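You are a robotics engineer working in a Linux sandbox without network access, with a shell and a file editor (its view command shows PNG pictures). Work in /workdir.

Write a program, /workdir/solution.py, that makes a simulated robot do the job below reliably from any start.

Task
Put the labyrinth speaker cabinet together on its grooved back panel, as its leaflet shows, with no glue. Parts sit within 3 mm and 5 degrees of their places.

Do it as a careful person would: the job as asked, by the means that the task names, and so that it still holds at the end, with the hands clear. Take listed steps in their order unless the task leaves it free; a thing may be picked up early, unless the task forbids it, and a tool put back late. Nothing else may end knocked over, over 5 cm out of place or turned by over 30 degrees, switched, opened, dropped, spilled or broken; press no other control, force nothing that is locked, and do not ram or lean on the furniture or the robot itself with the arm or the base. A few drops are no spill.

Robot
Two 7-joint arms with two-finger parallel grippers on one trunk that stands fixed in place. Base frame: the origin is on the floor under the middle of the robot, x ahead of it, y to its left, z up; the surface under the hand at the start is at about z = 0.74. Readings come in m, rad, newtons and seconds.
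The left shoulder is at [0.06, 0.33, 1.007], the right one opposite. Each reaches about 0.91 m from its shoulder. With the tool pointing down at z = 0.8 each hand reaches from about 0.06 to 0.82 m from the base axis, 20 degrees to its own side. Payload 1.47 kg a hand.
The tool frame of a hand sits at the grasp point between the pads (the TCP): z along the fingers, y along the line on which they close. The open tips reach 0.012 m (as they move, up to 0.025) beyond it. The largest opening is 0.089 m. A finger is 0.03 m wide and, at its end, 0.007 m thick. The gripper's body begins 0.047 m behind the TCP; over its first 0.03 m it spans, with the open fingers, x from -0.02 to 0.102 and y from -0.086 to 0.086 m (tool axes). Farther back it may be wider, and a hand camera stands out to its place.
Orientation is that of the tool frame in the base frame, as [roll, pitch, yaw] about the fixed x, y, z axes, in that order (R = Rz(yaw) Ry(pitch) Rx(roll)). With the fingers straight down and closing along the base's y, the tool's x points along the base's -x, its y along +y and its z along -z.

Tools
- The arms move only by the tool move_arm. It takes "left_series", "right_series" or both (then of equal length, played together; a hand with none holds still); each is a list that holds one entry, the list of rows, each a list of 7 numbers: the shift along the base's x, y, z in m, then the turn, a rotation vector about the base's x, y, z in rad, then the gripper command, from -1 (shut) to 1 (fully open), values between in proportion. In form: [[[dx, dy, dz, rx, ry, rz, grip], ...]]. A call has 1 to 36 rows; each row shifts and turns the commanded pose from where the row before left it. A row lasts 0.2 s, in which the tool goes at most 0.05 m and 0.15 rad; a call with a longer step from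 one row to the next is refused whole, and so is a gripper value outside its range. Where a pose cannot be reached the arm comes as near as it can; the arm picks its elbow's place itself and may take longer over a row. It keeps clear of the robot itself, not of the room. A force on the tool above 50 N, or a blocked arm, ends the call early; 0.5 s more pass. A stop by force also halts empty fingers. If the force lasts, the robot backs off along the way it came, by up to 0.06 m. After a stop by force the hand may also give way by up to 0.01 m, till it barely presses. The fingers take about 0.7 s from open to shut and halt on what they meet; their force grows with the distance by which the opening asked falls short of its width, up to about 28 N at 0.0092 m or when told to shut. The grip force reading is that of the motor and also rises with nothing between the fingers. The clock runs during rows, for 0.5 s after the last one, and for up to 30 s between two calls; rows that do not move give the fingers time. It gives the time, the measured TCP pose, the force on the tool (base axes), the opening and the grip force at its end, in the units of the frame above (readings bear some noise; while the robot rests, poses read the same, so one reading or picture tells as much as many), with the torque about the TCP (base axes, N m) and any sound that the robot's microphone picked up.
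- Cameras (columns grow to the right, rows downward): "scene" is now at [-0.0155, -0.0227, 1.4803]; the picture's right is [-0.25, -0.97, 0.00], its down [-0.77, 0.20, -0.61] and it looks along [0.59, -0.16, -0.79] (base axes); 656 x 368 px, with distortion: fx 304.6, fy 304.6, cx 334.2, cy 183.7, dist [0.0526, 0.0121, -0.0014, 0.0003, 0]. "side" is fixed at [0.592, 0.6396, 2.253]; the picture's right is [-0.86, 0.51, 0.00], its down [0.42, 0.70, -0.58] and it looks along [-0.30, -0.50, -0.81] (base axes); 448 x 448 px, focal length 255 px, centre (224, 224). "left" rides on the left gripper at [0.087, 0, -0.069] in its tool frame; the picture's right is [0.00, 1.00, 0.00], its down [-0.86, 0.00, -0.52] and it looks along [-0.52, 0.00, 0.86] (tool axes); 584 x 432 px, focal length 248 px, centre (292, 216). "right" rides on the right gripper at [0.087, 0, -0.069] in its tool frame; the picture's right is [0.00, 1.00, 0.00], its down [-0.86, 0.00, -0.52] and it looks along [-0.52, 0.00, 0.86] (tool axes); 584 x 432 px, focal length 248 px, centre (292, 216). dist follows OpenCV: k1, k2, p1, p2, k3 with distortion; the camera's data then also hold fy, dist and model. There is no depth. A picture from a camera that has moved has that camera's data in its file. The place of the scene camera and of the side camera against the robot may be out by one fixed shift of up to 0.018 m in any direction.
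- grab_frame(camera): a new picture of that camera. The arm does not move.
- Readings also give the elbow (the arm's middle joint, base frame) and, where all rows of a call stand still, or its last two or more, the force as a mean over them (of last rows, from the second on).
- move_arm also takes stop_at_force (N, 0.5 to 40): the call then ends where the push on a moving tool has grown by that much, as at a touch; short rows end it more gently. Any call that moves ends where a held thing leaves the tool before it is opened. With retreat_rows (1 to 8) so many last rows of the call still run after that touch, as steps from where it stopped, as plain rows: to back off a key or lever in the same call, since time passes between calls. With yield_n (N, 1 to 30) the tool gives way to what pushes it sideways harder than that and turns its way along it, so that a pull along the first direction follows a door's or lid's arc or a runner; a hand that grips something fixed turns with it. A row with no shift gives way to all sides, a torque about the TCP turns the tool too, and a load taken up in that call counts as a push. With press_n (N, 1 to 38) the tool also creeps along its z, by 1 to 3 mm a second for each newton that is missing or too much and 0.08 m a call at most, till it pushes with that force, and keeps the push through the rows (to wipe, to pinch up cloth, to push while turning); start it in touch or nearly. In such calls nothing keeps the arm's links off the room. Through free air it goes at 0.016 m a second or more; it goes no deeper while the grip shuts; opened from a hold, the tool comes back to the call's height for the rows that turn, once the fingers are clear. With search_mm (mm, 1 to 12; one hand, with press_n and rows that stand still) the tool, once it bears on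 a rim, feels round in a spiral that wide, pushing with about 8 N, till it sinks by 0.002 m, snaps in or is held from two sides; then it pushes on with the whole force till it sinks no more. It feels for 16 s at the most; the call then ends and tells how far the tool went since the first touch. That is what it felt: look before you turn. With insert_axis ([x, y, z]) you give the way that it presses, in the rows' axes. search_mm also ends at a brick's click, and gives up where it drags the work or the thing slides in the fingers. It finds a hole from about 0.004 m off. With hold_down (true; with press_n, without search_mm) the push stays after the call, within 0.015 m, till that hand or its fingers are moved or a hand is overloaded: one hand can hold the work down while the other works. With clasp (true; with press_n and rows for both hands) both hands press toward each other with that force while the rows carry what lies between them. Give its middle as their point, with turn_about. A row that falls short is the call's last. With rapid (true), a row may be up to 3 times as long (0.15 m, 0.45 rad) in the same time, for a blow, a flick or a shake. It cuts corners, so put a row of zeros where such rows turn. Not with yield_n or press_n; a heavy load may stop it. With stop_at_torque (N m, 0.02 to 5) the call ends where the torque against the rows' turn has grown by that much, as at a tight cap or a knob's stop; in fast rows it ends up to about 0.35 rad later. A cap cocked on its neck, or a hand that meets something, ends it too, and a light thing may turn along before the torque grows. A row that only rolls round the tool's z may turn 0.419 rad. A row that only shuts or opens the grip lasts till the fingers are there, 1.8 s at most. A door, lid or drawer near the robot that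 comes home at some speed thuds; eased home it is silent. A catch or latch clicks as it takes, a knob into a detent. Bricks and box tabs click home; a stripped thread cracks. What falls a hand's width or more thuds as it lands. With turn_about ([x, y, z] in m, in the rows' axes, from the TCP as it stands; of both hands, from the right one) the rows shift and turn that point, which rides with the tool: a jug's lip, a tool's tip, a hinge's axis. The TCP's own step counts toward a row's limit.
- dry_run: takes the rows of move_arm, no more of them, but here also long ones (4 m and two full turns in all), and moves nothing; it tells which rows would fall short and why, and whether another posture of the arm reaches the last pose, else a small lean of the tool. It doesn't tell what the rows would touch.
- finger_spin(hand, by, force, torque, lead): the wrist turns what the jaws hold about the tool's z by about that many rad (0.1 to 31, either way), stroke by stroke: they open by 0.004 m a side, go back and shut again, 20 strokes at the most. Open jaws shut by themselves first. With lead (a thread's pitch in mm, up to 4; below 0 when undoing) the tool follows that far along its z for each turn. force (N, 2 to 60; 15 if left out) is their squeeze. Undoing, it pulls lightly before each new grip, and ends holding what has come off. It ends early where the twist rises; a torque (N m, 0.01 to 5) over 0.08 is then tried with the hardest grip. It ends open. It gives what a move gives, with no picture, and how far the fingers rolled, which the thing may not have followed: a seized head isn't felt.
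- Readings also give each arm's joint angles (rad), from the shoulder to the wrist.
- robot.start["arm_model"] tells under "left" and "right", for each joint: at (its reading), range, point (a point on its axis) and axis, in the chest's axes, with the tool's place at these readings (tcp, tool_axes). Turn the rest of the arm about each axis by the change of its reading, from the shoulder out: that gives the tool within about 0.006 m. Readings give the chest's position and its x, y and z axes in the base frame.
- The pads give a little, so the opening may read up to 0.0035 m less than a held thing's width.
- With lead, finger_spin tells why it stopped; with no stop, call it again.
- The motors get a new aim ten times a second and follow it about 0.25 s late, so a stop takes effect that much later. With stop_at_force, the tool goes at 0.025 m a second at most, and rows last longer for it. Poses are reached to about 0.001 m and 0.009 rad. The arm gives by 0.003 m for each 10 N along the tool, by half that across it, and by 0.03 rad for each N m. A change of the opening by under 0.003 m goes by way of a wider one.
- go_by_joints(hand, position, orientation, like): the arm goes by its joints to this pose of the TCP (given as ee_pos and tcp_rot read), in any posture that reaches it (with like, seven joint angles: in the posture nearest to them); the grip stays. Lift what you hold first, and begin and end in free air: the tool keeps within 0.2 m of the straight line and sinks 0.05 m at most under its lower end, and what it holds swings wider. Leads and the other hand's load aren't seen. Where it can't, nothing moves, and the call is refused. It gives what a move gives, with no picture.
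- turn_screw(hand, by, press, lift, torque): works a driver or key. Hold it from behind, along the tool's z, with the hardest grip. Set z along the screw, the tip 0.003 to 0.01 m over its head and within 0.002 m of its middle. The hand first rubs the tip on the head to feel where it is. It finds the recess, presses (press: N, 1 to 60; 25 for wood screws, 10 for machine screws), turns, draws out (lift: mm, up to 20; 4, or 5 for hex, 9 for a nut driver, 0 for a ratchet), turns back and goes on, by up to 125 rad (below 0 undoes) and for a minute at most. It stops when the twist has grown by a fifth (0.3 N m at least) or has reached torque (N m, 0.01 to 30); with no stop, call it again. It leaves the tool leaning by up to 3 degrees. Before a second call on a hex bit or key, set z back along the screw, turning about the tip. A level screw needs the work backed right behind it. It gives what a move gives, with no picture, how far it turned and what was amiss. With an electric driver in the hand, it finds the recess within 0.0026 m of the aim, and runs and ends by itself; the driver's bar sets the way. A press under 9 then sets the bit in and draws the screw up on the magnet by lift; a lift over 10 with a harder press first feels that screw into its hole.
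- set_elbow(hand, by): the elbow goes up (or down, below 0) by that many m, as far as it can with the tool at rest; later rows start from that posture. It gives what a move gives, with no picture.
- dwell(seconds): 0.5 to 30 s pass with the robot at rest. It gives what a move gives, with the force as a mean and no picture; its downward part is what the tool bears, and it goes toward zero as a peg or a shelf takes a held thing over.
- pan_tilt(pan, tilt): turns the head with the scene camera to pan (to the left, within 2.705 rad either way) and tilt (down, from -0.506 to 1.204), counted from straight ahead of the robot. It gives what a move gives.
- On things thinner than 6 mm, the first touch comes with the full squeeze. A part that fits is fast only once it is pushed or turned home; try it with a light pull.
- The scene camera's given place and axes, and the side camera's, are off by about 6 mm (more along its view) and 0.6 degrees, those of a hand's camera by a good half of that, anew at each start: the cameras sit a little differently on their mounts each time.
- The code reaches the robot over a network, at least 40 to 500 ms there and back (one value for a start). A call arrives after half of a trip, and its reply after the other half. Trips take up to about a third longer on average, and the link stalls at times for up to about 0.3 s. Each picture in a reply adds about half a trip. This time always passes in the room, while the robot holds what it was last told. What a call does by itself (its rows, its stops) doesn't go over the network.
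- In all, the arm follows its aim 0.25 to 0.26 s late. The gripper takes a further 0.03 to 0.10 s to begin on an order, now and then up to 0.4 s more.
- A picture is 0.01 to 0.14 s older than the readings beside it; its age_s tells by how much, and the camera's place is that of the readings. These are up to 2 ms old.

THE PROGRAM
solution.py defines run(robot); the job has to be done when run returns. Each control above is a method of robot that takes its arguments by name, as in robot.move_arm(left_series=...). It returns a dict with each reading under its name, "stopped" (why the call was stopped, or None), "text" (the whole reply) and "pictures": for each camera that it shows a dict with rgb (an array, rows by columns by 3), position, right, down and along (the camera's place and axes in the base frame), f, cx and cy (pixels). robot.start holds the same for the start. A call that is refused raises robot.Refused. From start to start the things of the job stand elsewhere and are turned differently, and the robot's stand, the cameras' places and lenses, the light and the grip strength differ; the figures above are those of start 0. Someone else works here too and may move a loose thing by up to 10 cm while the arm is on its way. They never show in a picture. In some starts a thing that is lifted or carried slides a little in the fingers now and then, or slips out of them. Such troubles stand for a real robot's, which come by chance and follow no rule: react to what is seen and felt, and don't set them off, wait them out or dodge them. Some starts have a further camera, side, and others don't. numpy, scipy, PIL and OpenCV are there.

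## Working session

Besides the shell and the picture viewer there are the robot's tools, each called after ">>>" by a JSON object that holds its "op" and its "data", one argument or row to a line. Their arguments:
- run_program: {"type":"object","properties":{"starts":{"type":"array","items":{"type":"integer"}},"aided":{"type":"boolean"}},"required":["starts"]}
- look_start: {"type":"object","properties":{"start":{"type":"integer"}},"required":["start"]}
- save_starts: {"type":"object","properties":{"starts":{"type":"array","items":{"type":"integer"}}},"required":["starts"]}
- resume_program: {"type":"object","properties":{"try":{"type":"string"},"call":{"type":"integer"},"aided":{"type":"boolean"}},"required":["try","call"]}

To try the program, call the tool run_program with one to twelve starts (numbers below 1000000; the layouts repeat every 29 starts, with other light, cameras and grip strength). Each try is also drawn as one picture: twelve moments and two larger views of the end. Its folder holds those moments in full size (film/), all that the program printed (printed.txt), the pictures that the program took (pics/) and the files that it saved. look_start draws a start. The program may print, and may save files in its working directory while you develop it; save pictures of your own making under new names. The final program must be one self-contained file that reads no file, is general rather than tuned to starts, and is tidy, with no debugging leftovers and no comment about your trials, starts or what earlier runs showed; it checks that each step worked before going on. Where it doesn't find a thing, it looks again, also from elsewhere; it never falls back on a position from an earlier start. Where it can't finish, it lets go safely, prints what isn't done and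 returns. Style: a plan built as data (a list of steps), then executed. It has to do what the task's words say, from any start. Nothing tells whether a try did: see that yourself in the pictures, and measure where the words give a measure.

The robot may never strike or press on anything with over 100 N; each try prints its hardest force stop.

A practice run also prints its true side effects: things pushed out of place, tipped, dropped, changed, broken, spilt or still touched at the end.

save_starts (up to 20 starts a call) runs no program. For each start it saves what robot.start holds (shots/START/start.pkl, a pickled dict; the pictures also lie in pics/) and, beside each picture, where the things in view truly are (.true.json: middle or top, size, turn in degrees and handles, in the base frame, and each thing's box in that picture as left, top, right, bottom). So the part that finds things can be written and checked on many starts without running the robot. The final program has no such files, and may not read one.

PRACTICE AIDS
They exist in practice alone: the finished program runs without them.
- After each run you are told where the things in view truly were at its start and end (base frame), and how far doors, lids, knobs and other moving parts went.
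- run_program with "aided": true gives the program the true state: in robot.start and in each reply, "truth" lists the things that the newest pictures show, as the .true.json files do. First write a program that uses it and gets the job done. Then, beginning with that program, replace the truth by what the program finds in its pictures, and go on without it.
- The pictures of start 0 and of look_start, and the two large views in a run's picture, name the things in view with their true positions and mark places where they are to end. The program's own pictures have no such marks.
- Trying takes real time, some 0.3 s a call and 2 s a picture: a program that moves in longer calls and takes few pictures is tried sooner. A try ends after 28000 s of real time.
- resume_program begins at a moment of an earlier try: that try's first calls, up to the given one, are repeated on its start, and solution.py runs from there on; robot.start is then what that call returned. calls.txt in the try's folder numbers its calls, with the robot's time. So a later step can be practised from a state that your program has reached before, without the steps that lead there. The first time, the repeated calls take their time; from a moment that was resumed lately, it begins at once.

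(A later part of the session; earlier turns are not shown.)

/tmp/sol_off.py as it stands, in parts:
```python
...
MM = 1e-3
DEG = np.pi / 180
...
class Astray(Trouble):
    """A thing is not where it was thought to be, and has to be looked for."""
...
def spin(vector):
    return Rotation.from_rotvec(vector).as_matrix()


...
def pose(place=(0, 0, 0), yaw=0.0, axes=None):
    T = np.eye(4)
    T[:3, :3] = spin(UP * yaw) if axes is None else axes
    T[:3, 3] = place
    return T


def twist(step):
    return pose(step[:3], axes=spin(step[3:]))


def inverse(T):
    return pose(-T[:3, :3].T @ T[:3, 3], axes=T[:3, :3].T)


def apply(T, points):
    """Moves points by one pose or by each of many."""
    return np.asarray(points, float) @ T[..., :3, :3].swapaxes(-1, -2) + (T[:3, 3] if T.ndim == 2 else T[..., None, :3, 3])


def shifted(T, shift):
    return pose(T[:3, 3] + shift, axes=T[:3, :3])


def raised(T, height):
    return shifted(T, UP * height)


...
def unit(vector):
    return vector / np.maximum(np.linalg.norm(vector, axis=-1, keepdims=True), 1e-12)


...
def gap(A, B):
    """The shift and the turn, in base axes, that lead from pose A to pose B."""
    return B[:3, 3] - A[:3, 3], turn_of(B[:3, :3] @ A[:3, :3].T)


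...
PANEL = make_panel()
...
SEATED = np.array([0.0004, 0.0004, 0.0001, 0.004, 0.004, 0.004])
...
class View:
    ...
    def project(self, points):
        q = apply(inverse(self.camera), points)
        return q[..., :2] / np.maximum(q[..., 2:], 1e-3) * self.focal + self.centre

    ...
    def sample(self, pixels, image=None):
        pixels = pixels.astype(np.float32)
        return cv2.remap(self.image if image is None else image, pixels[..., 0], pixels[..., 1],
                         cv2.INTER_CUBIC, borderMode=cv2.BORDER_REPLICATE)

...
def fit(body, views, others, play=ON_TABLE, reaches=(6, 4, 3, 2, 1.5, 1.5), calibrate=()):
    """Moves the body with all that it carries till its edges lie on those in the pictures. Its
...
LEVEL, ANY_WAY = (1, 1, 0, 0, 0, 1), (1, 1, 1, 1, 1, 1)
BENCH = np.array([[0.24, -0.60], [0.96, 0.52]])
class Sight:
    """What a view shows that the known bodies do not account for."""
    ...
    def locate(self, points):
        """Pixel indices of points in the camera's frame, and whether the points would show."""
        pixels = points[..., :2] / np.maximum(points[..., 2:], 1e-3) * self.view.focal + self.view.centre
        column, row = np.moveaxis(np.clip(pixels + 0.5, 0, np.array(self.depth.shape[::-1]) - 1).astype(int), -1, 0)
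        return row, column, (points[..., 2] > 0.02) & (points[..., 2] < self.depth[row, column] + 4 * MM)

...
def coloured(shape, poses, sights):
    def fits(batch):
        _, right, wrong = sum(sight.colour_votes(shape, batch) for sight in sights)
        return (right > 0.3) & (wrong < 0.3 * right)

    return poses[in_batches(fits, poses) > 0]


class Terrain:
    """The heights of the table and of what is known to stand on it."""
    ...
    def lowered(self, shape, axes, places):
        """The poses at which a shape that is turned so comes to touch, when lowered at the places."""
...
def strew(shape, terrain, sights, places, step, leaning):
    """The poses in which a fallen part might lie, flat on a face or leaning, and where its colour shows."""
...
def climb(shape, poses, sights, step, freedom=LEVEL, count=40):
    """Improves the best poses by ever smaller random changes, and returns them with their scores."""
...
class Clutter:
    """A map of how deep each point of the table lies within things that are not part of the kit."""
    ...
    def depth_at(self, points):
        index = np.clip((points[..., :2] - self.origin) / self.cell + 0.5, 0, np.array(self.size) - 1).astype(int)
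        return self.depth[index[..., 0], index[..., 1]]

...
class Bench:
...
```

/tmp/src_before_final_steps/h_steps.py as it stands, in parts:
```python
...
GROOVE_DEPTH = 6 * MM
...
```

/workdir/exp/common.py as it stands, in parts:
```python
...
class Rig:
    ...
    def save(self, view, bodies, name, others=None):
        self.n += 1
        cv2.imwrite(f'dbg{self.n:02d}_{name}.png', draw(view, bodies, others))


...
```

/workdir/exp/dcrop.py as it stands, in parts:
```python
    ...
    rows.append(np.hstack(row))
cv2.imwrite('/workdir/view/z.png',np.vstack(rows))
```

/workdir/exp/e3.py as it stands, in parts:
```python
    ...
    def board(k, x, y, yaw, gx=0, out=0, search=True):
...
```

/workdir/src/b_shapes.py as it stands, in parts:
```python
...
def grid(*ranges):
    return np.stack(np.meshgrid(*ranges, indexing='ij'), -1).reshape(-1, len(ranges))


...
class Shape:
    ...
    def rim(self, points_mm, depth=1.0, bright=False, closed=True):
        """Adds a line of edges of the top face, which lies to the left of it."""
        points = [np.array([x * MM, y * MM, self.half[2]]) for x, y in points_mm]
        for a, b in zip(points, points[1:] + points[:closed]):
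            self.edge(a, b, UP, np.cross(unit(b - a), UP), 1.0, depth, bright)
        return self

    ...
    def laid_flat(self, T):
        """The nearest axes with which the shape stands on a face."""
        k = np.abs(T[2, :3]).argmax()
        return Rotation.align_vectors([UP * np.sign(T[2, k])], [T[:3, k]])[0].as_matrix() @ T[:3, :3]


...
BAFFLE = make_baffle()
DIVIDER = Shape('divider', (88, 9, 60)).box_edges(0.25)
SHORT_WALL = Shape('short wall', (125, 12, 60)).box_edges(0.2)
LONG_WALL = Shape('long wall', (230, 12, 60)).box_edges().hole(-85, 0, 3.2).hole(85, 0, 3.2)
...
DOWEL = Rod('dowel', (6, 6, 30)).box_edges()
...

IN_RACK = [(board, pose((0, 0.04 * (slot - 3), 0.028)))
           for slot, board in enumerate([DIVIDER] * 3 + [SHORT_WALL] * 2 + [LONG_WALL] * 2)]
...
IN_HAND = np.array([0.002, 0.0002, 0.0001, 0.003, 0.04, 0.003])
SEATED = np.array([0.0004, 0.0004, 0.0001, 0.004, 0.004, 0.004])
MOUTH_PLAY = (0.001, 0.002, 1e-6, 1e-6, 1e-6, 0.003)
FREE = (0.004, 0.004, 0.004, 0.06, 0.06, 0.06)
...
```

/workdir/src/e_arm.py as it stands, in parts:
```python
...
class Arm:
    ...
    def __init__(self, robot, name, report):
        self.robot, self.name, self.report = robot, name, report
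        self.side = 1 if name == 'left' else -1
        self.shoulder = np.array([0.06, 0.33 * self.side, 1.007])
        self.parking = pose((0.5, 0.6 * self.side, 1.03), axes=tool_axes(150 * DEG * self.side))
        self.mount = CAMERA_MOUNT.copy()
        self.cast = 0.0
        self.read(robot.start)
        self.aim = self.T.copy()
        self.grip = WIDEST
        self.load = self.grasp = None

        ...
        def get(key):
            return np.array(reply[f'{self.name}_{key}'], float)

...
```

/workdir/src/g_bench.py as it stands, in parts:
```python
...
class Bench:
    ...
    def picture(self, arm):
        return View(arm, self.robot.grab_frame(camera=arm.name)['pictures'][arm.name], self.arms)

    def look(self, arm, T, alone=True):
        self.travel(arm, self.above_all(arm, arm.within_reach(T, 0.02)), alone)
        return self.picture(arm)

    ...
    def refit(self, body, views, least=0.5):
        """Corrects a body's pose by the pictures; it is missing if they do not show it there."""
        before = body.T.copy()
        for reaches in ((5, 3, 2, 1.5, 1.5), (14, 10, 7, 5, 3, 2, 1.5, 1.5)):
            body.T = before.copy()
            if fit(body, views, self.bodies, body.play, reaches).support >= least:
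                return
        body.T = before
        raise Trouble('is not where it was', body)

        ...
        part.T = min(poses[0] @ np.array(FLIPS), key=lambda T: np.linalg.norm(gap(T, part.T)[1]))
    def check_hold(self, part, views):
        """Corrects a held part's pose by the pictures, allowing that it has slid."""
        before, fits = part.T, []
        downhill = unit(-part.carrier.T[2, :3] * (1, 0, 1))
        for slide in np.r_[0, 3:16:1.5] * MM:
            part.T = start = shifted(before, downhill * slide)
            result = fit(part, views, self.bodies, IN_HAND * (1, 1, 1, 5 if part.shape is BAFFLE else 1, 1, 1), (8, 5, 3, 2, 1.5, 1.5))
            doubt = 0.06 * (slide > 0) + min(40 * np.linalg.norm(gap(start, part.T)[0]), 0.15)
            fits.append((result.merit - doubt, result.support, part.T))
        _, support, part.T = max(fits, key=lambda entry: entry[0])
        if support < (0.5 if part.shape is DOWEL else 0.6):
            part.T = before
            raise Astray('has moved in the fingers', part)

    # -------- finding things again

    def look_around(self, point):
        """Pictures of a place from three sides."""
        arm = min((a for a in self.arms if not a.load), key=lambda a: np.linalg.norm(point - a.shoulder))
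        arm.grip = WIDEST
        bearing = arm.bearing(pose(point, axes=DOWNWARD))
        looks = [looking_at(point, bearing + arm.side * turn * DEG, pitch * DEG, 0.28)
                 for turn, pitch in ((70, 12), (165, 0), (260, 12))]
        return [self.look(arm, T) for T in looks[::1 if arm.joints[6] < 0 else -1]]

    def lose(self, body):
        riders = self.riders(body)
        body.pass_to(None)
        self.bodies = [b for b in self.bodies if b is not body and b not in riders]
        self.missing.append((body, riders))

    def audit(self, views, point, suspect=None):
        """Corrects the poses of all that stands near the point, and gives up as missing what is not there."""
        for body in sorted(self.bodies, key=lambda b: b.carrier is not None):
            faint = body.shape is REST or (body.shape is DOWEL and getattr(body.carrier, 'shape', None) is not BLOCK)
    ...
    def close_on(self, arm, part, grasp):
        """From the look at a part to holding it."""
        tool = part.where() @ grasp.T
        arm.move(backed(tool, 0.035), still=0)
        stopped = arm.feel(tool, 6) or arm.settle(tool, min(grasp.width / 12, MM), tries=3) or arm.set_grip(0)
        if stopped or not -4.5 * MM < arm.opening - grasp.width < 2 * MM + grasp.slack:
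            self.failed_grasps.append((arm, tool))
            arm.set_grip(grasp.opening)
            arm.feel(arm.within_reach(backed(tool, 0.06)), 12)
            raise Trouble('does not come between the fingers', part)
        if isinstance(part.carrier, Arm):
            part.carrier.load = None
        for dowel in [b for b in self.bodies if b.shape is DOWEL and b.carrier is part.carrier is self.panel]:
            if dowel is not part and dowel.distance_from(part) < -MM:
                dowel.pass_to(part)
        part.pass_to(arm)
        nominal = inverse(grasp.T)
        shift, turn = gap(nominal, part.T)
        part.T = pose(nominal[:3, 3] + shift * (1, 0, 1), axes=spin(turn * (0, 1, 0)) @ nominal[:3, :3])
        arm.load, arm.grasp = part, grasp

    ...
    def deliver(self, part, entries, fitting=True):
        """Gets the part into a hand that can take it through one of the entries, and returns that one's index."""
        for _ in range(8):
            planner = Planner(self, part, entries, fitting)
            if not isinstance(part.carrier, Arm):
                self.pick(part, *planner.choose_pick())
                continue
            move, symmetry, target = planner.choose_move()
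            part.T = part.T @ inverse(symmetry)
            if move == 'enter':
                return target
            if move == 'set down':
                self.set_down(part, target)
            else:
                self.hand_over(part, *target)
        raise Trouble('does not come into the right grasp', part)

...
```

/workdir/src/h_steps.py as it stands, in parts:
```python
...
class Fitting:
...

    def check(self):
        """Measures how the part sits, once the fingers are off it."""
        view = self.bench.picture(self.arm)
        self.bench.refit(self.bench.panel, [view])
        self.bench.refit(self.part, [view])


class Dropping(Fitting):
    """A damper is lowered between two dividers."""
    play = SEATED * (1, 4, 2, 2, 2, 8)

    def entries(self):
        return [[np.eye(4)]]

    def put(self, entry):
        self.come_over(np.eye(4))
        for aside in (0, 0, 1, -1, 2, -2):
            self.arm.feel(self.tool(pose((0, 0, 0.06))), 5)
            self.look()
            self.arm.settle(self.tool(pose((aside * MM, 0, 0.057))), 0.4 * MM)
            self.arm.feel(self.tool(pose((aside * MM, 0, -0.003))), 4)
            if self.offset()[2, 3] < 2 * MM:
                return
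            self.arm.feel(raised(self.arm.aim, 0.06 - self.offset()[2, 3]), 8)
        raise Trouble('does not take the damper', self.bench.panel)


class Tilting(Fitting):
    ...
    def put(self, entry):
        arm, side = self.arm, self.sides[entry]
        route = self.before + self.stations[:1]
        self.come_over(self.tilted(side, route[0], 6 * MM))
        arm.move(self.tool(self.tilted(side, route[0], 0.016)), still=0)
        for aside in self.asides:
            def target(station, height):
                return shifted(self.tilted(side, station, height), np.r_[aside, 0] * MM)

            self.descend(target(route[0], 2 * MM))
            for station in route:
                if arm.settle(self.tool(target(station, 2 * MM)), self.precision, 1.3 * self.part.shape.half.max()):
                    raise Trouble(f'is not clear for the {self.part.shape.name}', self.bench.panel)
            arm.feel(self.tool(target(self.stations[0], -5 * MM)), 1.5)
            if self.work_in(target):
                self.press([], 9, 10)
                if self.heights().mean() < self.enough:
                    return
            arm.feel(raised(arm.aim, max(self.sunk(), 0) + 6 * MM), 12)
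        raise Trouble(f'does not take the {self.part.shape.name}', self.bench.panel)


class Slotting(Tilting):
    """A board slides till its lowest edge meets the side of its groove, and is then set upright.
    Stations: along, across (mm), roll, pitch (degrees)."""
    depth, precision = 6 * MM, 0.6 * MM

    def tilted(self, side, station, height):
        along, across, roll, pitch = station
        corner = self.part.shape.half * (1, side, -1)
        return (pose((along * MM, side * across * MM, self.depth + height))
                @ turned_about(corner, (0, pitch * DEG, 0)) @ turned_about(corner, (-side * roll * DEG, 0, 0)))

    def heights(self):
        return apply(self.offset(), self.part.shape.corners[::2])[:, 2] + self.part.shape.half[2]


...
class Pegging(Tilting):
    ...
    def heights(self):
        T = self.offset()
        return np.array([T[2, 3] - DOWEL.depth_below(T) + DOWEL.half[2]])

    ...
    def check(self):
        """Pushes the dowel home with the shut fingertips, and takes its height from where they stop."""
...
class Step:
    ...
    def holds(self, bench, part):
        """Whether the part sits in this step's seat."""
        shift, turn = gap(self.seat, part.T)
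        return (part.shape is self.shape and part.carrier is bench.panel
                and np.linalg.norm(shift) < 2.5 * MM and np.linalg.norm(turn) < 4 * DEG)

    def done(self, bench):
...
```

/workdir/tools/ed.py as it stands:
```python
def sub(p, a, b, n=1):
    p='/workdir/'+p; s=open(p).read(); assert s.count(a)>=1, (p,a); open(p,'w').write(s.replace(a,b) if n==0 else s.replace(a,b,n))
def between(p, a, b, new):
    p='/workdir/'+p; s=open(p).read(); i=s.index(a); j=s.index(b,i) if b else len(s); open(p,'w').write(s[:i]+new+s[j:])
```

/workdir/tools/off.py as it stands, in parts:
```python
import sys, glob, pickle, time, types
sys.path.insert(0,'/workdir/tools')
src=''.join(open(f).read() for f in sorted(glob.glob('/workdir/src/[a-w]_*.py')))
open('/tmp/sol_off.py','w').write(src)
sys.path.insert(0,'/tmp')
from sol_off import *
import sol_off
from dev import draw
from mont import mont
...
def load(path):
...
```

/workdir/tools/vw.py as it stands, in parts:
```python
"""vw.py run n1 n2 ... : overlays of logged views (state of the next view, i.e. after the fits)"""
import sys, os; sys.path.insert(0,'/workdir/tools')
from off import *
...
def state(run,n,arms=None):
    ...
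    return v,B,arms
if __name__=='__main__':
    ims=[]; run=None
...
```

```bash
cd /workdir; cat > /tmp/e.py <<'E'
import sys; sys.path.insert(0,'tools')
from ed import *
sub('src/b_shapes.py',"MOUTH_PLAY =","ON_RIM = (0.002, 0.002, 0.0003, 0.004, 0.004, 0.006)\nMOUTH_PLAY =")
sub('src/b_shapes.py',"IN_RACK = [","BOARDS = (DIVIDER, SHORT_WALL, LONG_WALL)\nGROOVE_DEPTH, BOARD_HEIGHT = 6 * MM, 31.5 * MM\nIN_RACK = [")
between('src/g_bench.py',"    def check_hold(self","    # -------- finding things again",'''
    def check_hold(self, part, views):
        """Corrects a held part's pose by the pictures, allowing that it has slid or has only seemed to."""
        before, fits = part.T, []
        downhill = unit(-part.carrier.T[2, :3] * (1, 0, 1))
        play = IN_HAND * (1, 1, 1, 5 if part.shape is BAFFLE else 1, 1, 1)
        starts = [(T, 0, (2, 1.5, 1.5)) for T in (before, part.carrier.gripped)]
        starts += [(shifted(before, downhill * slide), 0.06 * (slide > 0), (8, 5, 3, 2, 1.5, 1.5))
                   for slide in np.r_[0, 3:16:1.5] * MM]
        for start, doubt, reaches in starts:
            part.T = start
            result = fit(part, views, self.bodies, play, reaches)
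            doubt += min(40 * np.linalg.norm(gap(start, part.T)[0]), 0.15)
            fits.append((result.merit - doubt, result.support, part.T))
        _, support, part.T = max(fits, key=lambda entry: entry[0])
        if support < (0.5 if part.shape is DOWEL else 0.6):
            part.T = before
            raise Astray('has moved in the fingers', part)

    def check_seat(self, board, views):
        """Corrects the pose of a board on the panel by whether its ends are in the groove or on the rim."""
        if board.shape not in BOARDS or board.carrier is not self.panel:
            return
        before, fits = board.T, []
        flat = pose(np.r_[before[:2, 3], BOARD_HEIGHT], axes=board.shape.laid_flat(before))
        for first, second in grid(*[(0, GROOVE_DEPTH / 2)] * 2):
            board.T = raised(flat, first + second) @ twist(np.r_[0, 0, 0, 0, (first - second) / board.shape.half[0], 0])
            result = fit(board, views, self.bodies, ON_RIM, (4, 3, 2, 1.5, 1.5))
            fits.append((result.merit - 0.06 * (first + second > 0), result, board.T))
        _, result, T = max(fits, key=lambda entry: entry[0])
        changed = abs(T[2, 3] - before[2, 3]) > 2 * MM and result.count >= 60 and result.support > 0.6
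        board.T = T if changed else before

''')
sub('src/g_bench.py',"            before = body.T\n            result = fit(body, views, self.bodies, body.play, (3, 2, 1.5))","            self.check_seat(body, views)\n            before = body.T\n            result = fit(body, views, self.bodies, body.play, (3, 2, 1.5))")
sub('src/g_bench.py',"        arm.load, arm.grasp = part, grasp","        arm.load, arm.grasp, arm.gripped = part, grasp, part.T")
sub('src/e_arm.py',"self.load = self.grasp = None","self.load = self.grasp = self.gripped = None")
sub('src/g_bench.py',"            part.T = part.T @ inverse(symmetry)\n","            part.T, part.carrier.gripped = np.array([part.T, part.carrier.gripped]) @ inverse(symmetry)\n")
between('src/h_steps.py',"    def check(self):\n        \"\"\"Measures how the part sits","class Dropping",'''    def check(self):
        """Measures how the part sits, from above and from the side, once the fingers are off it."""
        arm, bench = self.arm, self.bench
        aside = arm.aim[:3, 1] * np.copysign(0.1, arm.aim[:3, 1] @ (arm.shoulder - arm.aim[:3, 3]))
        views = [bench.picture(arm), bench.look(arm, shifted(arm.aim, aside))]
        bench.refit(bench.panel, views)
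        bench.check_seat(self.part, views)
        bench.refit(self.part, views)


''')
sub('src/h_steps.py',"        for aside in self.asides:\n            def target","        for attempt, aside in enumerate(self.asides):\n            def target")
sub('src/h_steps.py',"if self.heights().mean() < self.enough:","if self.heights().max() < self.enough + attempt * 0.6 * MM:")
sub('src/h_steps.py',"    depth, precision = 6 * MM, 0.6 * MM","    depth, precision, enough = GROOVE_DEPTH, 0.6 * MM, 1.8 * MM")
sub('src/h_steps.py','''        shift, turn = gap(self.seat, part.T)
        return (part.shape is self.shape and part.carrier is bench.panel
                and np.linalg.norm(shift) < 2.5 * MM and np.linalg.norm(turn) < 4 * DEG)''','''        shift, turn = gap(self.seat, part.T)
        rise = (apply(part.T, self.shape.corners) - apply(self.seat, self.shape.corners))[:, 2].max()
        return (part.shape is self.shape and part.carrier is bench.panel and rise < 3.5 * MM
                and np.linalg.norm(shift) < 2.5 * MM and np.linalg.norm(turn) < 4 * DEG)''')
E
python3 /tmp/e.py; cat tools/ed.py; ./build.sh; grep -n "find_holes" src/*.py
```

```text
def sub(p, a, b, n=1):
    p='/workdir/'+p; s=open(p).read(); assert s.count(a)>=1, (p,a); open(p,'w').write(s.replace(a,b) if n==0 else s.replace(a,b,n))
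def between(p, a, b, new):
    p='/workdir/'+p; s=open(p).read(); i=s.index(a); j=s.index(b,i) if b else len(s); open(p,'w').write(s[:i]+new+s[j:])
2041 solution.py
src/g_bench.py:278:            self.find_holes(part, views)
src/g_bench.py:300:    def find_holes(self, part, views):
src/h_steps.py:172:        if self.bench.find_holes(self.part, [super().look()]):
```

```bash
cd /workdir; cat > /tmp/e.py <<'E'
import sys; sys.path.insert(0,'tools')
from ed import *
sub('src/g_bench.py',"        arm.load, arm.grasp, arm.gripped = part, grasp, part.T","        arm.load, arm.grasp = part, grasp")
sub('src/e_arm.py',"self.load = self.grasp = self.gripped = None","self.load = self.grasp = None")
sub('src/g_bench.py',"            part.T, part.carrier.gripped = np.array([part.T, part.carrier.gripped]) @ inverse(symmetry)\n","            part.T = part.T @ inverse(symmetry)\n")
sub('src/g_bench.py',"        starts = [(T, 0, (2, 1.5, 1.5)) for T in (before, part.carrier.gripped)]","        gripped = pose(inverse(part.carrier.grasp.T)[:3, 3], axes=before[:3, :3])\n        starts = [(T, 0, (2, 1.5, 1.5)) for T in (before, gripped)]")
E
python3 /tmp/e.py; ./build.sh; cat exp/dow.py; cat exp/drop.py; cat exp/drop.json; python3 - <<'E'
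import pickle,glob,numpy as np
for f in sorted(glob.glob('/workdir/runs/028_*/cases.pkl')):
    for c in pickle.load(open(f,'rb')):
        print(f[14:27],c['views'],c.get('close'),c.get('close2'),np.round(np.array(c['last'])[:3,3]*1e3) if np.ndim(c['last'])==2 else c['last'],c['truth'])
E
```

```text
2042 solution.py


import zlib, warnings; warnings.simplefilter('ignore')
_assemble, _undone = assemble, undone
def assemble(bench):
    global undone
    undone = lambda b: [s for s in _undone(b) if s in PLAN[:9]]
    _assemble(bench)
    rng = np.random.default_rng(zlib.crc32(bench.robot.start['pictures']['left']['rgb'].tobytes()))
    cases = []
    for k, part in enumerate([b for b in bench.bodies if b.shape is DOWEL]):
        try:
            home = part.where()[:3, 3]; step = PLAN[9 + k]; f = step.fitting(bench, part, step)
            bench.deliver(part, [[f.seat() @ T for T in e] for e in f.entries()]); arm = part.carrier
            place = [apply(bench.panel.T, (rng.uniform(-.095, .095), rng.uniform(-.05, .05), .1)), f.seat()[:3, 3] + UP * .035 + rng.normal(size=3) * .002,
                     apply(bench.panel.T, (rng.uniform(-.095, .095), rng.uniform(-.05, .05), .1)), np.r_[(home + (f.seat()[:3, 3] - home) * rng.uniform(0, .5))[:2], .85]][k]
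            T = pose(place + UP * .027, axes=tool_axes(heading_of(arm.T), np.r_[rng.normal(size=2) * .15, 0]))
            bench.travel(arm, arm.within_reach(T)); arm.let_go(); arm.set_grip(.02); bench.lose(part); bench.missing = []
            bench.withdraw(arm); point = np.r_[part.T[:2, 3], TABLE + .03]
            views = bench.look_around(point); known = [b for b in bench.bodies if b.shape is DOWEL]
            ts = {tuple(t['centre']): t for v in views for t in pickle.load(open(f'v/{v.n:03d}.pkl', 'rb'))['truth'] if t['name'] == 'short dowel'}.values()
            ts = [t for t in ts if all(np.linalg.norm(b.where()[:3, 3] - t['centre']) > .006 for b in known)]
            log('CASE', k, [v.n for v in views], fmt(part.T), [(t['centre'], t['yaw'], t['tilt']) for t in ts])
            case = dict(views=[v.n for v in views], last=part.T.copy(), truth=ts, state=dump_state(bench)); cases.append(case)
            if ts:
                t = ts[0]; c = np.array(t['centre']); arm = views[0].arm; arm.grip = .014
                heading = arm.bearing(pose(c, axes=DOWNWARD)) + arm.side * rng.uniform(70, 260) * DEG
                case['close'] = bench.look(arm, pose(c + UP * .1, axes=tool_axes(heading))).n
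                case['close2'] = bench.look(arm, looking_at(c, heading, 20 * DEG, .16)).n
                bench.bodies.append(Body(DOWEL, pose(c, t['yaw'] * DEG) @ pose(axes=spin((0, t['tilt'] * DEG, 0)))))
        except Trouble as e:
            log('case failed', e); bench.clear_hands()
        pickle.dump(cases, open('cases.pkl', 'wb'))


# ================= injected drops (development only)
import zlib
DROP = dict(due=None, seen=set(), rng=None, skip=set(), chance=json.load(open('/workdir/exp/drop.json')))
MOST_SETBACKS = DROP['chance'].get('setbacks', 5)


def _arm_drop(self, r, arm, part, grasp):
    step = STATE.get('step')
    if step not in DROP['seen']:
        DROP['seen'].add(step)
        if DROP['rng'].random() < DROP['chance'][part.shape.name]:
            DROP['due'] = DROP['rng'].uniform(*DROP['chance']['delay']); DROP['rows'] = 0; DROP['part'] = part
            log(f'  (drop due after {DROP["due"]:.1f}s of carrying)')
wrap_method(Bench, 'close_on', after=_arm_drop)


class Dropper:
    def __init__(self, robot):
        self._r = robot; self.start = robot.start; self.Refused = robot.Refused
        DROP['rng'] = np.random.default_rng(zlib.crc32(robot.start['pictures']['left']['rgb'].tobytes()) + DROP['chance'].get('seed', 0))

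    def __getattr__(self, name):
        return getattr(self._r, name)

    def move_arm(self, **k):
        hand = 'left' if 'left_series' in k else 'right'; key = hand + '_series'; rows = k[key][0]
        arm = STATE['bench'].arms[hand == 'right']
        if DROP['due'] is None or arm.load is not DROP['part'] or 'press_n' in k or rows[0][6] > -0.99:
            if DROP['due'] is not None and not DROP['part'].in_hand(): DROP['due'] = None
            return self._r.move_arm(**k)
        n = int(DROP['due'] / 0.2) + 3 - DROP['rows']
        DROP['rows'] += len(rows)
        if n >= min(len(rows), 33):
            return self._r.move_arm(**k)
        DROP['due'] = None; n = max(n, 0)
        g = min(2 * (arm.grasp.width + 0.008) / WIDEST - 1, 1)
        out = rows[:n] + [r[:6] + [g] for r in (rows[n:] + [[0.0] * 7] * 2)[:2]]
        self._r.move_arm(**{key: [out]})
        STATE['calls'] += 1
        r = self._r.move_arm(**{key: [[[0.0] * 6 + [-1.0]] * 4]})
        r['stopped'] = 'the held thing left the tool'
        STATE['bench'].report(r)
        log('  DROPPED', arm.load.shape.name, fmt(arm.load.where()), 'in panel', (inverse(STATE['bench'].panel.T) @ arm.load.where())[:3, 3] * 1e3)
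        return r


_carry_out2 = carry_out
def carry_out(bench, step):
    STATE['step'] = step
    return _carry_out2(bench, step)

_undone = undone
def undone(bench):
    return [s for s in _undone(bench) if s not in DROP['skip']]

_assemble = assemble
def assemble(bench):
    import copy
    while True:
        try:
            return _assemble(bench)
        except Trouble as t:
            step = (undone(bench) or [None])[0]
            log('GIVEUP', step and step.name, t)
            pickle.dump(dump_state(bench), open(f'giveup_{STATE["calls"]:04d}_{PLAN.index(step) if step else 14}.pkl', 'wb'))
            if step is None or step.shape in (LONG_WALL, BAFFLE) or len(DROP['skip']) > 2 or bench.panel not in bench.bodies: raise
            DROP['skip'].add(step); bench.missing = []
            if step.shape is DOWEL: DROP['skip'].add(PLAN[-1])
            bench.clear_hands()
            if t.body in bench.bodies and t.body.shape is step.shape:
                t.body.pass_to(None); t.body.shape = copy.copy(t.body.shape); t.body.sightings = ()

_run2 = run
def run(robot):
    _run2(Dropper(robot))
{"divider":0.5,"damper":0.5,"short wall":0.5,"long wall":0.5,"dowel":0.8,"baffle":0.8,"delay":[0.2,6.5],"setbacks":5}
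028_start129/ [56, 57, 58] 59 60 [ 497. -164.  848.] [{'name': 'short dowel', 'centre': [0.449, -0.158, 0.758], 'size': [0.006, 0.006, 0.03], 'yaw': -88.0, 'tilt': 90, 'foot_top_z': [0.754, 0.762]}]
028_start129/ [62, 63, 64] 65 66 [ 501. -262.  843.] [{'name': 'short dowel', 'centre': [0.439, -0.304, 0.743], 'size': [0.006, 0.006, 0.03], 'yaw': -36.0, 'tilt': 90, 'foot_top_z': [0.739, 0.747]}]
028_start129/ [68, 69, 70] 71 72 [ 523. -126.  848.] [{'name': 'short dowel', 'centre': [0.521, -0.126, 0.77], 'size': [0.006, 0.006, 0.03], 'yaw': -81.0, 'tilt': 0, 'foot_top_z': [0.755, 0.785]}]
028_start129/ [74, 75, 76] 77 78 [ 695. -301.  848.] [{'name': 'short dowel', 'centre': [0.696, -0.301, 0.755], 'size': [0.006, 0.006, 0.03], 'yaw': -85.0, 'tilt': 0, 'foot_top_z': [0.74, 0.77]}]
028_start136/ [54, 55, 56] 57 58 [483. -59. 847.] [{'name': 'short dowel', 'centre': [0.513, -0.075, 0.758], 'size': [0.006, 0.006, 0.03], 'yaw': -127.0, 'tilt': 90, 'foot_top_z': [0.754, 0.762]}]
028_start136/ [60, 61, 62] 63 64 [ 372. -120.  842.] [{'name': 'short dowel', 'centre': [0.401, -0.13, 0.758], 'size': [0.006, 0.006, 0.03], 'yaw': -112.0, 'tilt': 90, 'foot_top_z': [0.754, 0.762]}]
028_start136/ [66, 67, 68] 69 70 [446. -14. 849.] [{'name': 'short dowel', 'centre': [0.43, -0.029, 0.758], 'size': [0.006, 0.006, 0.03], 'yaw': -42.0, 'tilt': 90, 'foot_top_z': [0.755, 0.761]}]
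028_start136/ [72, 73, 74] 75 76 [ 644. -143.  850.] [{'name': 'short dowel', 'centre': [0.63, -0.154, 0.743], 'size': [0.006, 0.006, 0.03], 'yaw': -47.0, 'tilt': 90, 'foot_top_z': [0.739, 0.747]}]
028_start37/c [58, 59, 60] 61 62 [532. -19. 850.] [{'name': 'short dowel', 'centre': [0.539, -0.028, 0.758], 'size': [0.006, 0.006, 0.03], 'yaw': -144.0, 'tilt': 90, 'foot_top_z': [0.754, 0.762]}]
028_start37/c [64, 65, 66] 67 68 [559. 129. 844.] [{'name': 'short dowel', 'centre': [0.66, 0.122, 0.743], 'size': [0.006, 0.006, 0.03], 'yaw': 71.0, 'tilt': 90, 'foot_top_z': [0.739, 0.747]}]
028_start37/c [70, 71, 72] 73 74 [593. -36. 849.] [{'name': 'short dowel', 'centre': [0.592, -0.033, 0.77], 'size': [0.006, 0.006, 0.03], 'yaw': -86.0, 'tilt': 0, 'foot_top_z': [0.755, 0.785]}]
028_start37/c [76, 77, 78] 79 80 [ 748. -216.  850.] [{'name': 'short dowel', 'centre': [0.766, -0.2, 0.763], 'size': [0.006, 0.006, 0.03], 'yaw': 160.0, 'tilt': 90, 'foot_top_z': [0.759, 0.767]}]
028_start41/c [58, 59, 60] 61 62 [ 508. -199.  847.] [{'name': 'short dowel', 'centre': [0.507, -0.2, 0.816], 'size': [0.006, 0.006, 0.03], 'yaw': -78.0, 'tilt': 0, 'foot_top_z': [0.801, 0.831]}]
028_start41/c [64, 65, 66] 67 68 [ 604. -229.  842.] [{'name': 'short dowel', 'centre': [0.618, -0.267, 0.743], 'size': [0.006, 0.006, 0.03], 'yaw': -147.0, 'tilt': 90, 'foot_top_z': [0.739, 0.747]}]
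028_start41/c [70, 71, 72] 73 74 [ 398. -170.  852.] [{'name': 'short dowel', 'centre': [0.398, -0.169, 0.77], 'size': [0.006, 0.006, 0.03], 'yaw': -86.0, 'tilt': 0, 'foot_top_z': [0.755, 0.785]}]
028_start41/c [76, 77, 78] 79 80 [ 642. -268.  852.] [{'name': 'short dowel', 'centre': [0.636, -0.267, 0.743], 'size': [0.006, 0.006, 0.03], 'yaw': -141.0, 'tilt': 90, 'foot_top_z': [0.739, 0.747]}]
028_start42/c [56, 57, 58] 59 60 [ 462. -125.  847.] [{'name': 'short dowel', 'centre': [0.444, -0.096, 0.758], 'size': [0.006, 0.006, 0.03], 'yaw': -142.0, 'tilt': 90, 'foot_top_z': [0.754, 0.762]}]
028_start42/c [62, 63, 64] 65 66 [ 491. -263.  842.] [{'name': 'short dowel', 'centre': [0.475, -0.273, 0.743], 'size': [0.006, 0.006, 0.03], 'yaw': -64.0, 'tilt': 90, 'foot_top_z': [0.739, 0.747]}]
028_start42/c [68, 69, 70] 71 72 [ 532. -155.  847.] [{'name': 'short dowel', 'centre': [0.531, -0.156, 0.816], 'size': [0.006, 0.006, 0.03], 'yaw': -83.0, 'tilt': 0, 'foot_top_z': [0.801, 0.831]}]
028_start42/c [74, 75, 76] 77 78 [ 656. -186.  849.] [{'name': 'short dowel', 'centre': [0.656, -0.186, 0.755], 'size': [0.006, 0.006, 0.03], 'yaw': -86.0, 'tilt': 0, 'foot_top_z': [0.74, 0.77]}]
028_start43/c [54, 55, 56] 57 58 [436.   0. 853.] [{'name': 'short dowel', 'centre': [0.486, 0.001, 0.758], 'size': [0.006, 0.006, 0.03], 'yaw': -63.0, 'tilt': 90, 'foot_top_z': [0.754, 0.762]}]
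028_start43/c [60, 61, 62] 63 64 [ 416. -164.  848.] [{'name': 'short dowel', 'centre': [0.406, -0.17, 0.743], 'size': [0.006, 0.006, 0.03], 'yaw': 11.0, 'tilt': 90, 'foot_top_z': [0.739, 0.747]}]
028_start43/c [66, 67, 68] 69 70 [531.  -6. 849.] [{'name': 'short dowel', 'centre': [0.515, 0.011, 0.758], 'size': [0.006, 0.006, 0.03], 'yaw': 57.0, 'tilt': 90, 'foot_top_z': [0.754, 0.762]}]
028_start43/c [72, 73, 74] 75 76 [ 611. -140.  850.] [{'name': 'short dowel', 'centre': [0.619, -0.154, 0.743], 'size': [0.006, 0.006, 0.03], 'yaw': -157.0, 'tilt': 90, 'foot_top_z': [0.739, 0.747]}]
028_start44/c [54, 55, 56] 57 58 [428. -53. 846.] [{'name': 'short dowel', 'centre': [0.429, -0.053, 0.816], 'size': [0.006, 0.006, 0.03], 'yaw': -86.0, 'tilt': 0, 'foot_top_z': [0.801, 0.831]}]
028_start44/c [60, 61, 62] 63 64 [391.  19. 846.] [{'name': 'short dowel', 'centre': [0.377, 0.017, 0.812], 'size': [0.006, 0.006, 0.03], 'yaw': -87.0, 'tilt': 90, 'foot_top_z': [0.808, 0.816]}]
028_start44/c [66, 67, 68] 69 70 [400. -87. 847.] [{'name': 'short dowel', 'centre': [0.4, -0.086, 0.77], 'size': [0.006, 0.006, 0.03], 'yaw': -83.0, 'tilt': 0, 'foot_top_z': [0.755, 0.785]}]
028_start44/c [72, 73, 74] 75 76 [ 673. -132.  851.] [{'name': 'short dowel', 'centre': [0.674, -0.132, 0.755], 'size': [0.006, 0.006, 0.03], 'yaw': -83.0, 'tilt': 0, 'foot_top_z': [0.74, 0.77]}]
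028_start45/c [65, 66, 67] 68 69 [433.  72. 849.] [{'name': 'short dowel', 'centre': [0.422, 0.072, 0.758], 'size': [0.006, 0.006, 0.03], 'yaw': 81.0, 'tilt': 90, 'foot_top_z': [0.754, 0.762]}]
028_start45/c [71, 72, 73] 74 75 [442. 121. 842.] [{'name': 'short dowel', 'centre': [0.431, 0.092, 0.758], 'size': [0.006, 0.006, 0.03], 'yaw': 175.0, 'tilt': 90, 'foot_top_z': [0.754, 0.762]}]
028_start45/c [77, 78, 79] 80 81 [546.  41. 848.] [{'name': 'short dowel', 'centre': [0.576, 0.031, 0.758], 'size': [0.006, 0.006, 0.03], 'yaw': -139.0, 'tilt': 90, 'foot_top_z': [0.754, 0.762]}]
028_start45/c [83, 84, 85] 86 87 [ 699. -219.  850.] [{'name': 'short dowel', 'centre': [0.699, -0.219, 0.755], 'size': [0.006, 0.006, 0.03], 'yaw': -90.0, 'tilt': 0, 'foot_top_z': [0.74, 0.77]}]
```

```bash
cd /workdir; cat > exp/dl.py <<'E'
import sys; sys.path.insert(0,'/workdir/tools')
from vw import *
def cases(sel=None):
    k=-1
    for f in sorted(glob.glob('/workdir/runs/028_*/cases.pkl')):
        run=f.split('/')[3]
        for c in pickle.load(open(f,'rb')):
            k+=1
            if sel is not None and k not in sel: continue
            v0,B,arms=state(run,c['views'][0]); views=[v0]+[state(run,n,arms)[0] for n in c['views'][1:]]
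            close=[state(run,c[n],arms)[0] for n in ('close','close2')]
            b=Bench.__new__(Bench); b.arms=arms; b.bodies=B; b.panel=next(x for x in B if x.shape is PANEL); b.missing=[]; b.failed_grasps=[]; b.false_finds=[]
            for x in B:
                if x.carrier is not None and not isinstance(x.carrier,Arm) and (x.carrier.shape is PANEL or x.shape is DOWEL): x.play=SEATED
            b.clutter=Clutter.__new__(Clutter); b.clutter.depth=c['state']['clutter']
            t=c['truth'][0]; T=pose(t['centre'],t['yaw']*DEG)@pose(axes=spin((0,t['tilt']*DEG,0)))
            yield k,b,views,close,T,c['last']
if __name__=='__main__':
    ims=[]
    for k,b,views,close,T,last in cases():
        row=[]
        for v in views+close[1:]:
            x,y=v.project(T[:3,3][None])[0]; r=26 if v in views else 39
            im=cv2.getRectSubPix(v.image.astype(np.uint8),(2*r,2*r),(float(x),float(y)))
            row.append(cv2.resize(im,(120,120),interpolation=cv2.INTER_CUBIC))
        row=np.hstack(row+[np.zeros((120,8,3),np.uint8)]); cv2.putText(row,str(k),(2,14),0,.5,(255,0,0),2); ims.append(row)
    cv2.imwrite('/workdir/view/z.png',np.vstack([np.hstack(ims[i:i+4]) for i in range(0,32,4)])[...,::-1])
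E
python3 exp/dl.py
```

```text
(no output)
```

View /workdir/view/z.png

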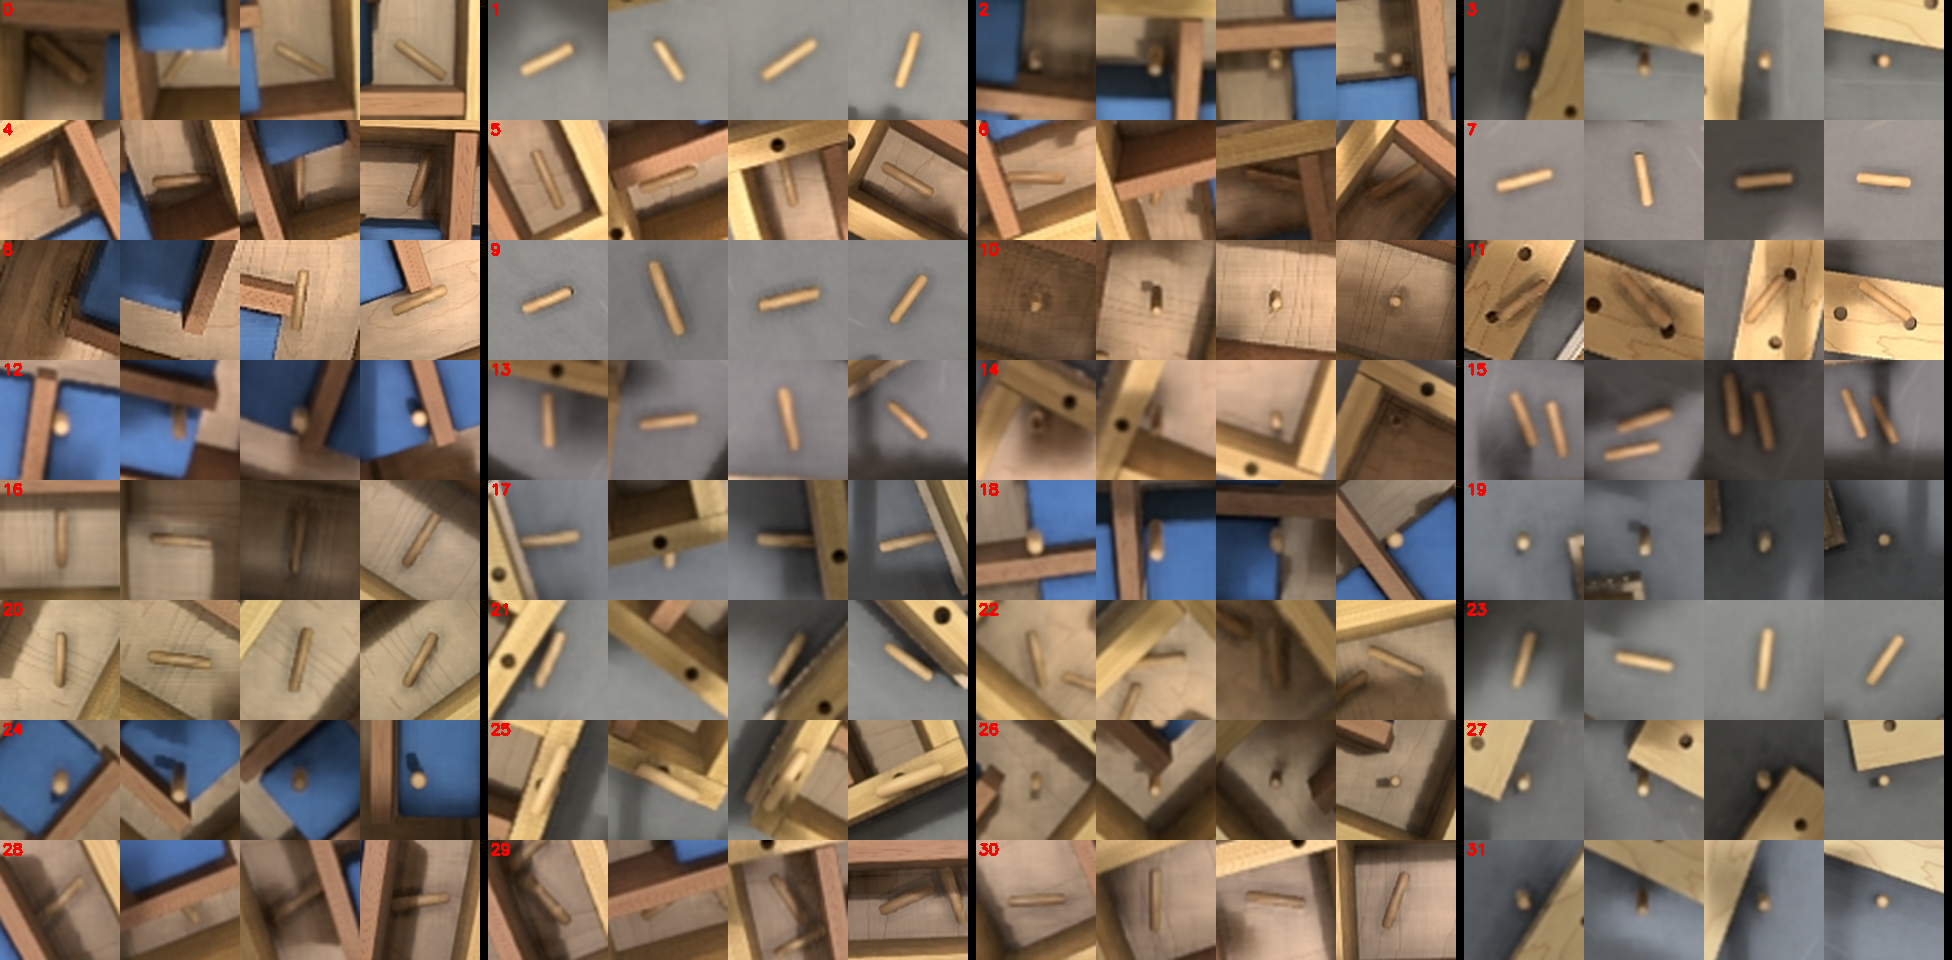

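```bash
cd /workdir; cat > exp/dl2.py <<'E'
import sys; sys.path.insert(0,'/workdir/exp')
from dl import *
ims=[]
for k,b,views,close,T,last in cases([0,4,5,6,8,10,11,14,16,20,22,25,26,28,29,30]):
    row=[]
    for v in views+close[1:]:
        x,y=v.project(T[:3,3][None])[0]; r=26 if v in views else 39
        w=cv2.getRectSubPix(v.warmth,(2*r,2*r),(float(x),float(y)))
        w=np.clip((w-np.median(w))*400+100,0,255).astype(np.uint8)
        row.append(cv2.resize(np.dstack([w]*3),(120,120),interpolation=cv2.INTER_CUBIC))
    row=np.hstack(row+[np.zeros((120,8,3),np.uint8)]); cv2.putText(row,str(k),(2,14),0,.5,(255,0,0),2); ims.append(row)
cv2.imwrite('/workdir/view/z.png',np.vstack([np.hstack(ims[i:i+4]) for i in range(0,16,4)])[...,::-1])
E
python3 exp/dl2.py
```

```text
(no output)
```

View /workdir/view/z.png

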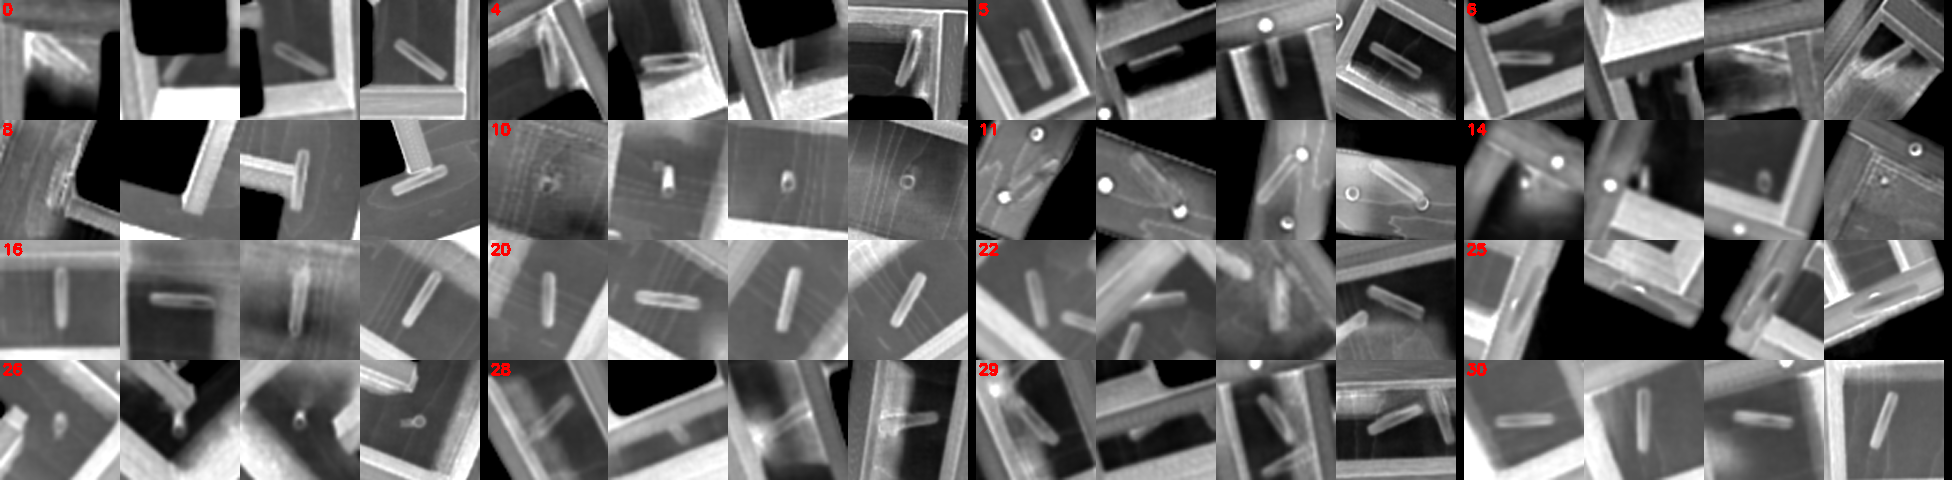

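```bash
cd /workdir; nproc; cat > exp/dl3.py <<'E'
# mine candidates (lying + upright) and store probe patches for score design
import sys; sys.path.insert(0,'/workdir/exp')
from dl import *
from multiprocessing import Pool
cv2.setNumThreads(1)
def votes(self,poses,P):
    rel=inverse(self.camera)@poses
    middle,along=rel[:,None,:3,3],rel[:,None,:3,2]
    sight=unit(middle); across=unit(np.cross(sight,along)); out=np.cross(across,sight)
    end=np.abs((along*sight).sum(-1,keepdims=True))*3*MM+P['end']*MM
    pr=grid((-15,-12,-6,0,6,12,15),(-P['side'],-P['in'],0,P['in'],P['side']))*MM
    pts=middle+pr[:,:1]*along+pr[:,1:]*across+out*end*np.sign(pr[:,:1])*(np.abs(pr[:,:1])>.014)
    row,col,shows=self.locate(pts-sight*P['lift']*MM); shows=shows.reshape(-1,7,5)
    g=self.view.sample(pts[...,:2]/pts[...,2:]*self.view.focal+self.view.centre,self.layers).reshape(-1,7,5,2)
    inside=g[:,1:6,1:4].mean(2)
    ok=shows[:,1:6,2]
    sides=np.tanh((inside-g[:,1:6,::4].max(2))/P['scale'])*ok[...,None]
    ends=np.tanh((inside[:,::4]-g[:,::6,1:4].max(2))/P['scale'])*(ok[:,::4]&shows[:,::6,2])[...,None]
    return np.concatenate([sides.mean(1,keepdims=True),ends],1)   # n,3,2
def score(poses,sights,P):
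    v=sum(votes(s,poses,P) for s in sights)/len(sights)
    c=np.maximum(v+P['floor'],0).prod(1)**(1/3)-P['floor']
    return c.max(1)*P['mx']+c.mean(1)*(1-P['mx'])
def prep(s,P):
    sh=s.view.shade.mean(2); w=np.maximum(s.view.warmth-s.view.arm.cast,-.1)
    s.layers=np.dstack([w+P['a']*sh,P['b']*sh]).astype(np.float32)
P0=dict(end=3,side=5,lift=0,scale=.15,floor=.05,mx=1,a=0.0,b=.25); P0['in']=1.8
def run(k,Ps):
    _,b,views,close,T,last=next(cases([k])); sights=[Sight(v,b.bodies) for v in views]
    area=np.clip(last[:2,3]+np.array([[-.13],[.13]]),*BENCH); terrain=Terrain(b.bodies)
    f=f'/tmp/cand{k}.npy'
    if not os.path.exists(f):
        places=grid(np.arange(*area[:,0],3*MM),np.arange(*area[:,1],3*MM)); places=places[b.clutter.depth_at(places)<.004]
        poses=strew(DOWEL,terrain,sights,places,3*MM,False)
        up=coloured(DOWEL,terrain.lowered(DOWEL,np.eye(3),grid(np.arange(*area[:,0],2*MM),np.arange(*area[:,1],2*MM))),sights)
        np.save(f,np.concatenate([poses,up]).astype(np.float32))
    poses=np.load(f).astype(float); out=[]
    for P in Ps:
        for s in sights: prep(s,P)
        sol_off.rate=lambda shape,p,ss,blur: score(p,ss,P)
        res=[]
        for upright in (False,True):
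            ps,sc=climb(DOWEL,poses[(poses[:,2,2]>.9)==upright],sights,3*MM,LEVEL,40)
            good=(np.linalg.norm(ps[:,:3,3]-T[:3,3],axis=1)<.008)&(np.abs(ps[:,:3,2]@T[:3,2])>.9)
            far=np.linalg.norm(ps[:,:3,3]-T[:3,3],axis=1)>.02
            res.append((sc[good].max(initial=-1),sc[far].max(initial=-1),ps[far][0][:3,3]))
        out.append((abs(T[2,2])>.5,res))
    return out
if __name__=='__main__':
    Ps=[dict(P0,**eval(a)) for a in sys.argv[1:]] or [P0]
    t=time.time()
    with Pool(4) as p: R=p.starmap(run,[(k,Ps) for k in range(32)])
    for i,P in enumerate(Ps):
        print(sys.argv[1:][i:i+1])
        print(' lying', ' '.join(f'{k}:{r[i][1][0][0]*100:.0f}/{r[i][1][0][1]*100:.0f}' for k,r in enumerate(R) if not r[i][0]))
        print(' up   ', ' '.join(f'{k}:{r[i][1][1][0]*100:.0f}/{r[i][1][1][1]*100:.0f}' for k,r in enumerate(R) if r[i][0]))
        print(' false lying',np.percentile([r[i][1][0][1] for r in R],[50,90,100]),'false up',np.percentile([r[i][1][1][1] for r in R],[50,90,100]))
    pickle.dump(R,open('/tmp/R.pkl','wb')); print(time.time()-t)
E
OMP_NUM_THREADS=1 python3 exp/dl3.py "{}"
```

```text
2
['{}']
 lying 0:-100/79 1:-100/62 4:-100/88 5:-100/76 6:-100/87 7:-100/57 8:-100/88 9:-100/79 11:-100/69 13:-100/57 15:-100/64 16:-100/79 17:-100/64 20:-100/79 21:-100/69 22:-100/76 23:-100/55 25:-100/54 28:-100/78 29:-100/77 30:-100/81
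 up    2:34/41 3:87/49 10:63/42 12:-100/32 14:-100/40 18:72/52 19:98/48 24:70/43 26:68/31 27:73/42 31:98/42
 false lying [0.72 0.83 0.88] false up [0.42 0.52 0.65]
38.38134980201721
```

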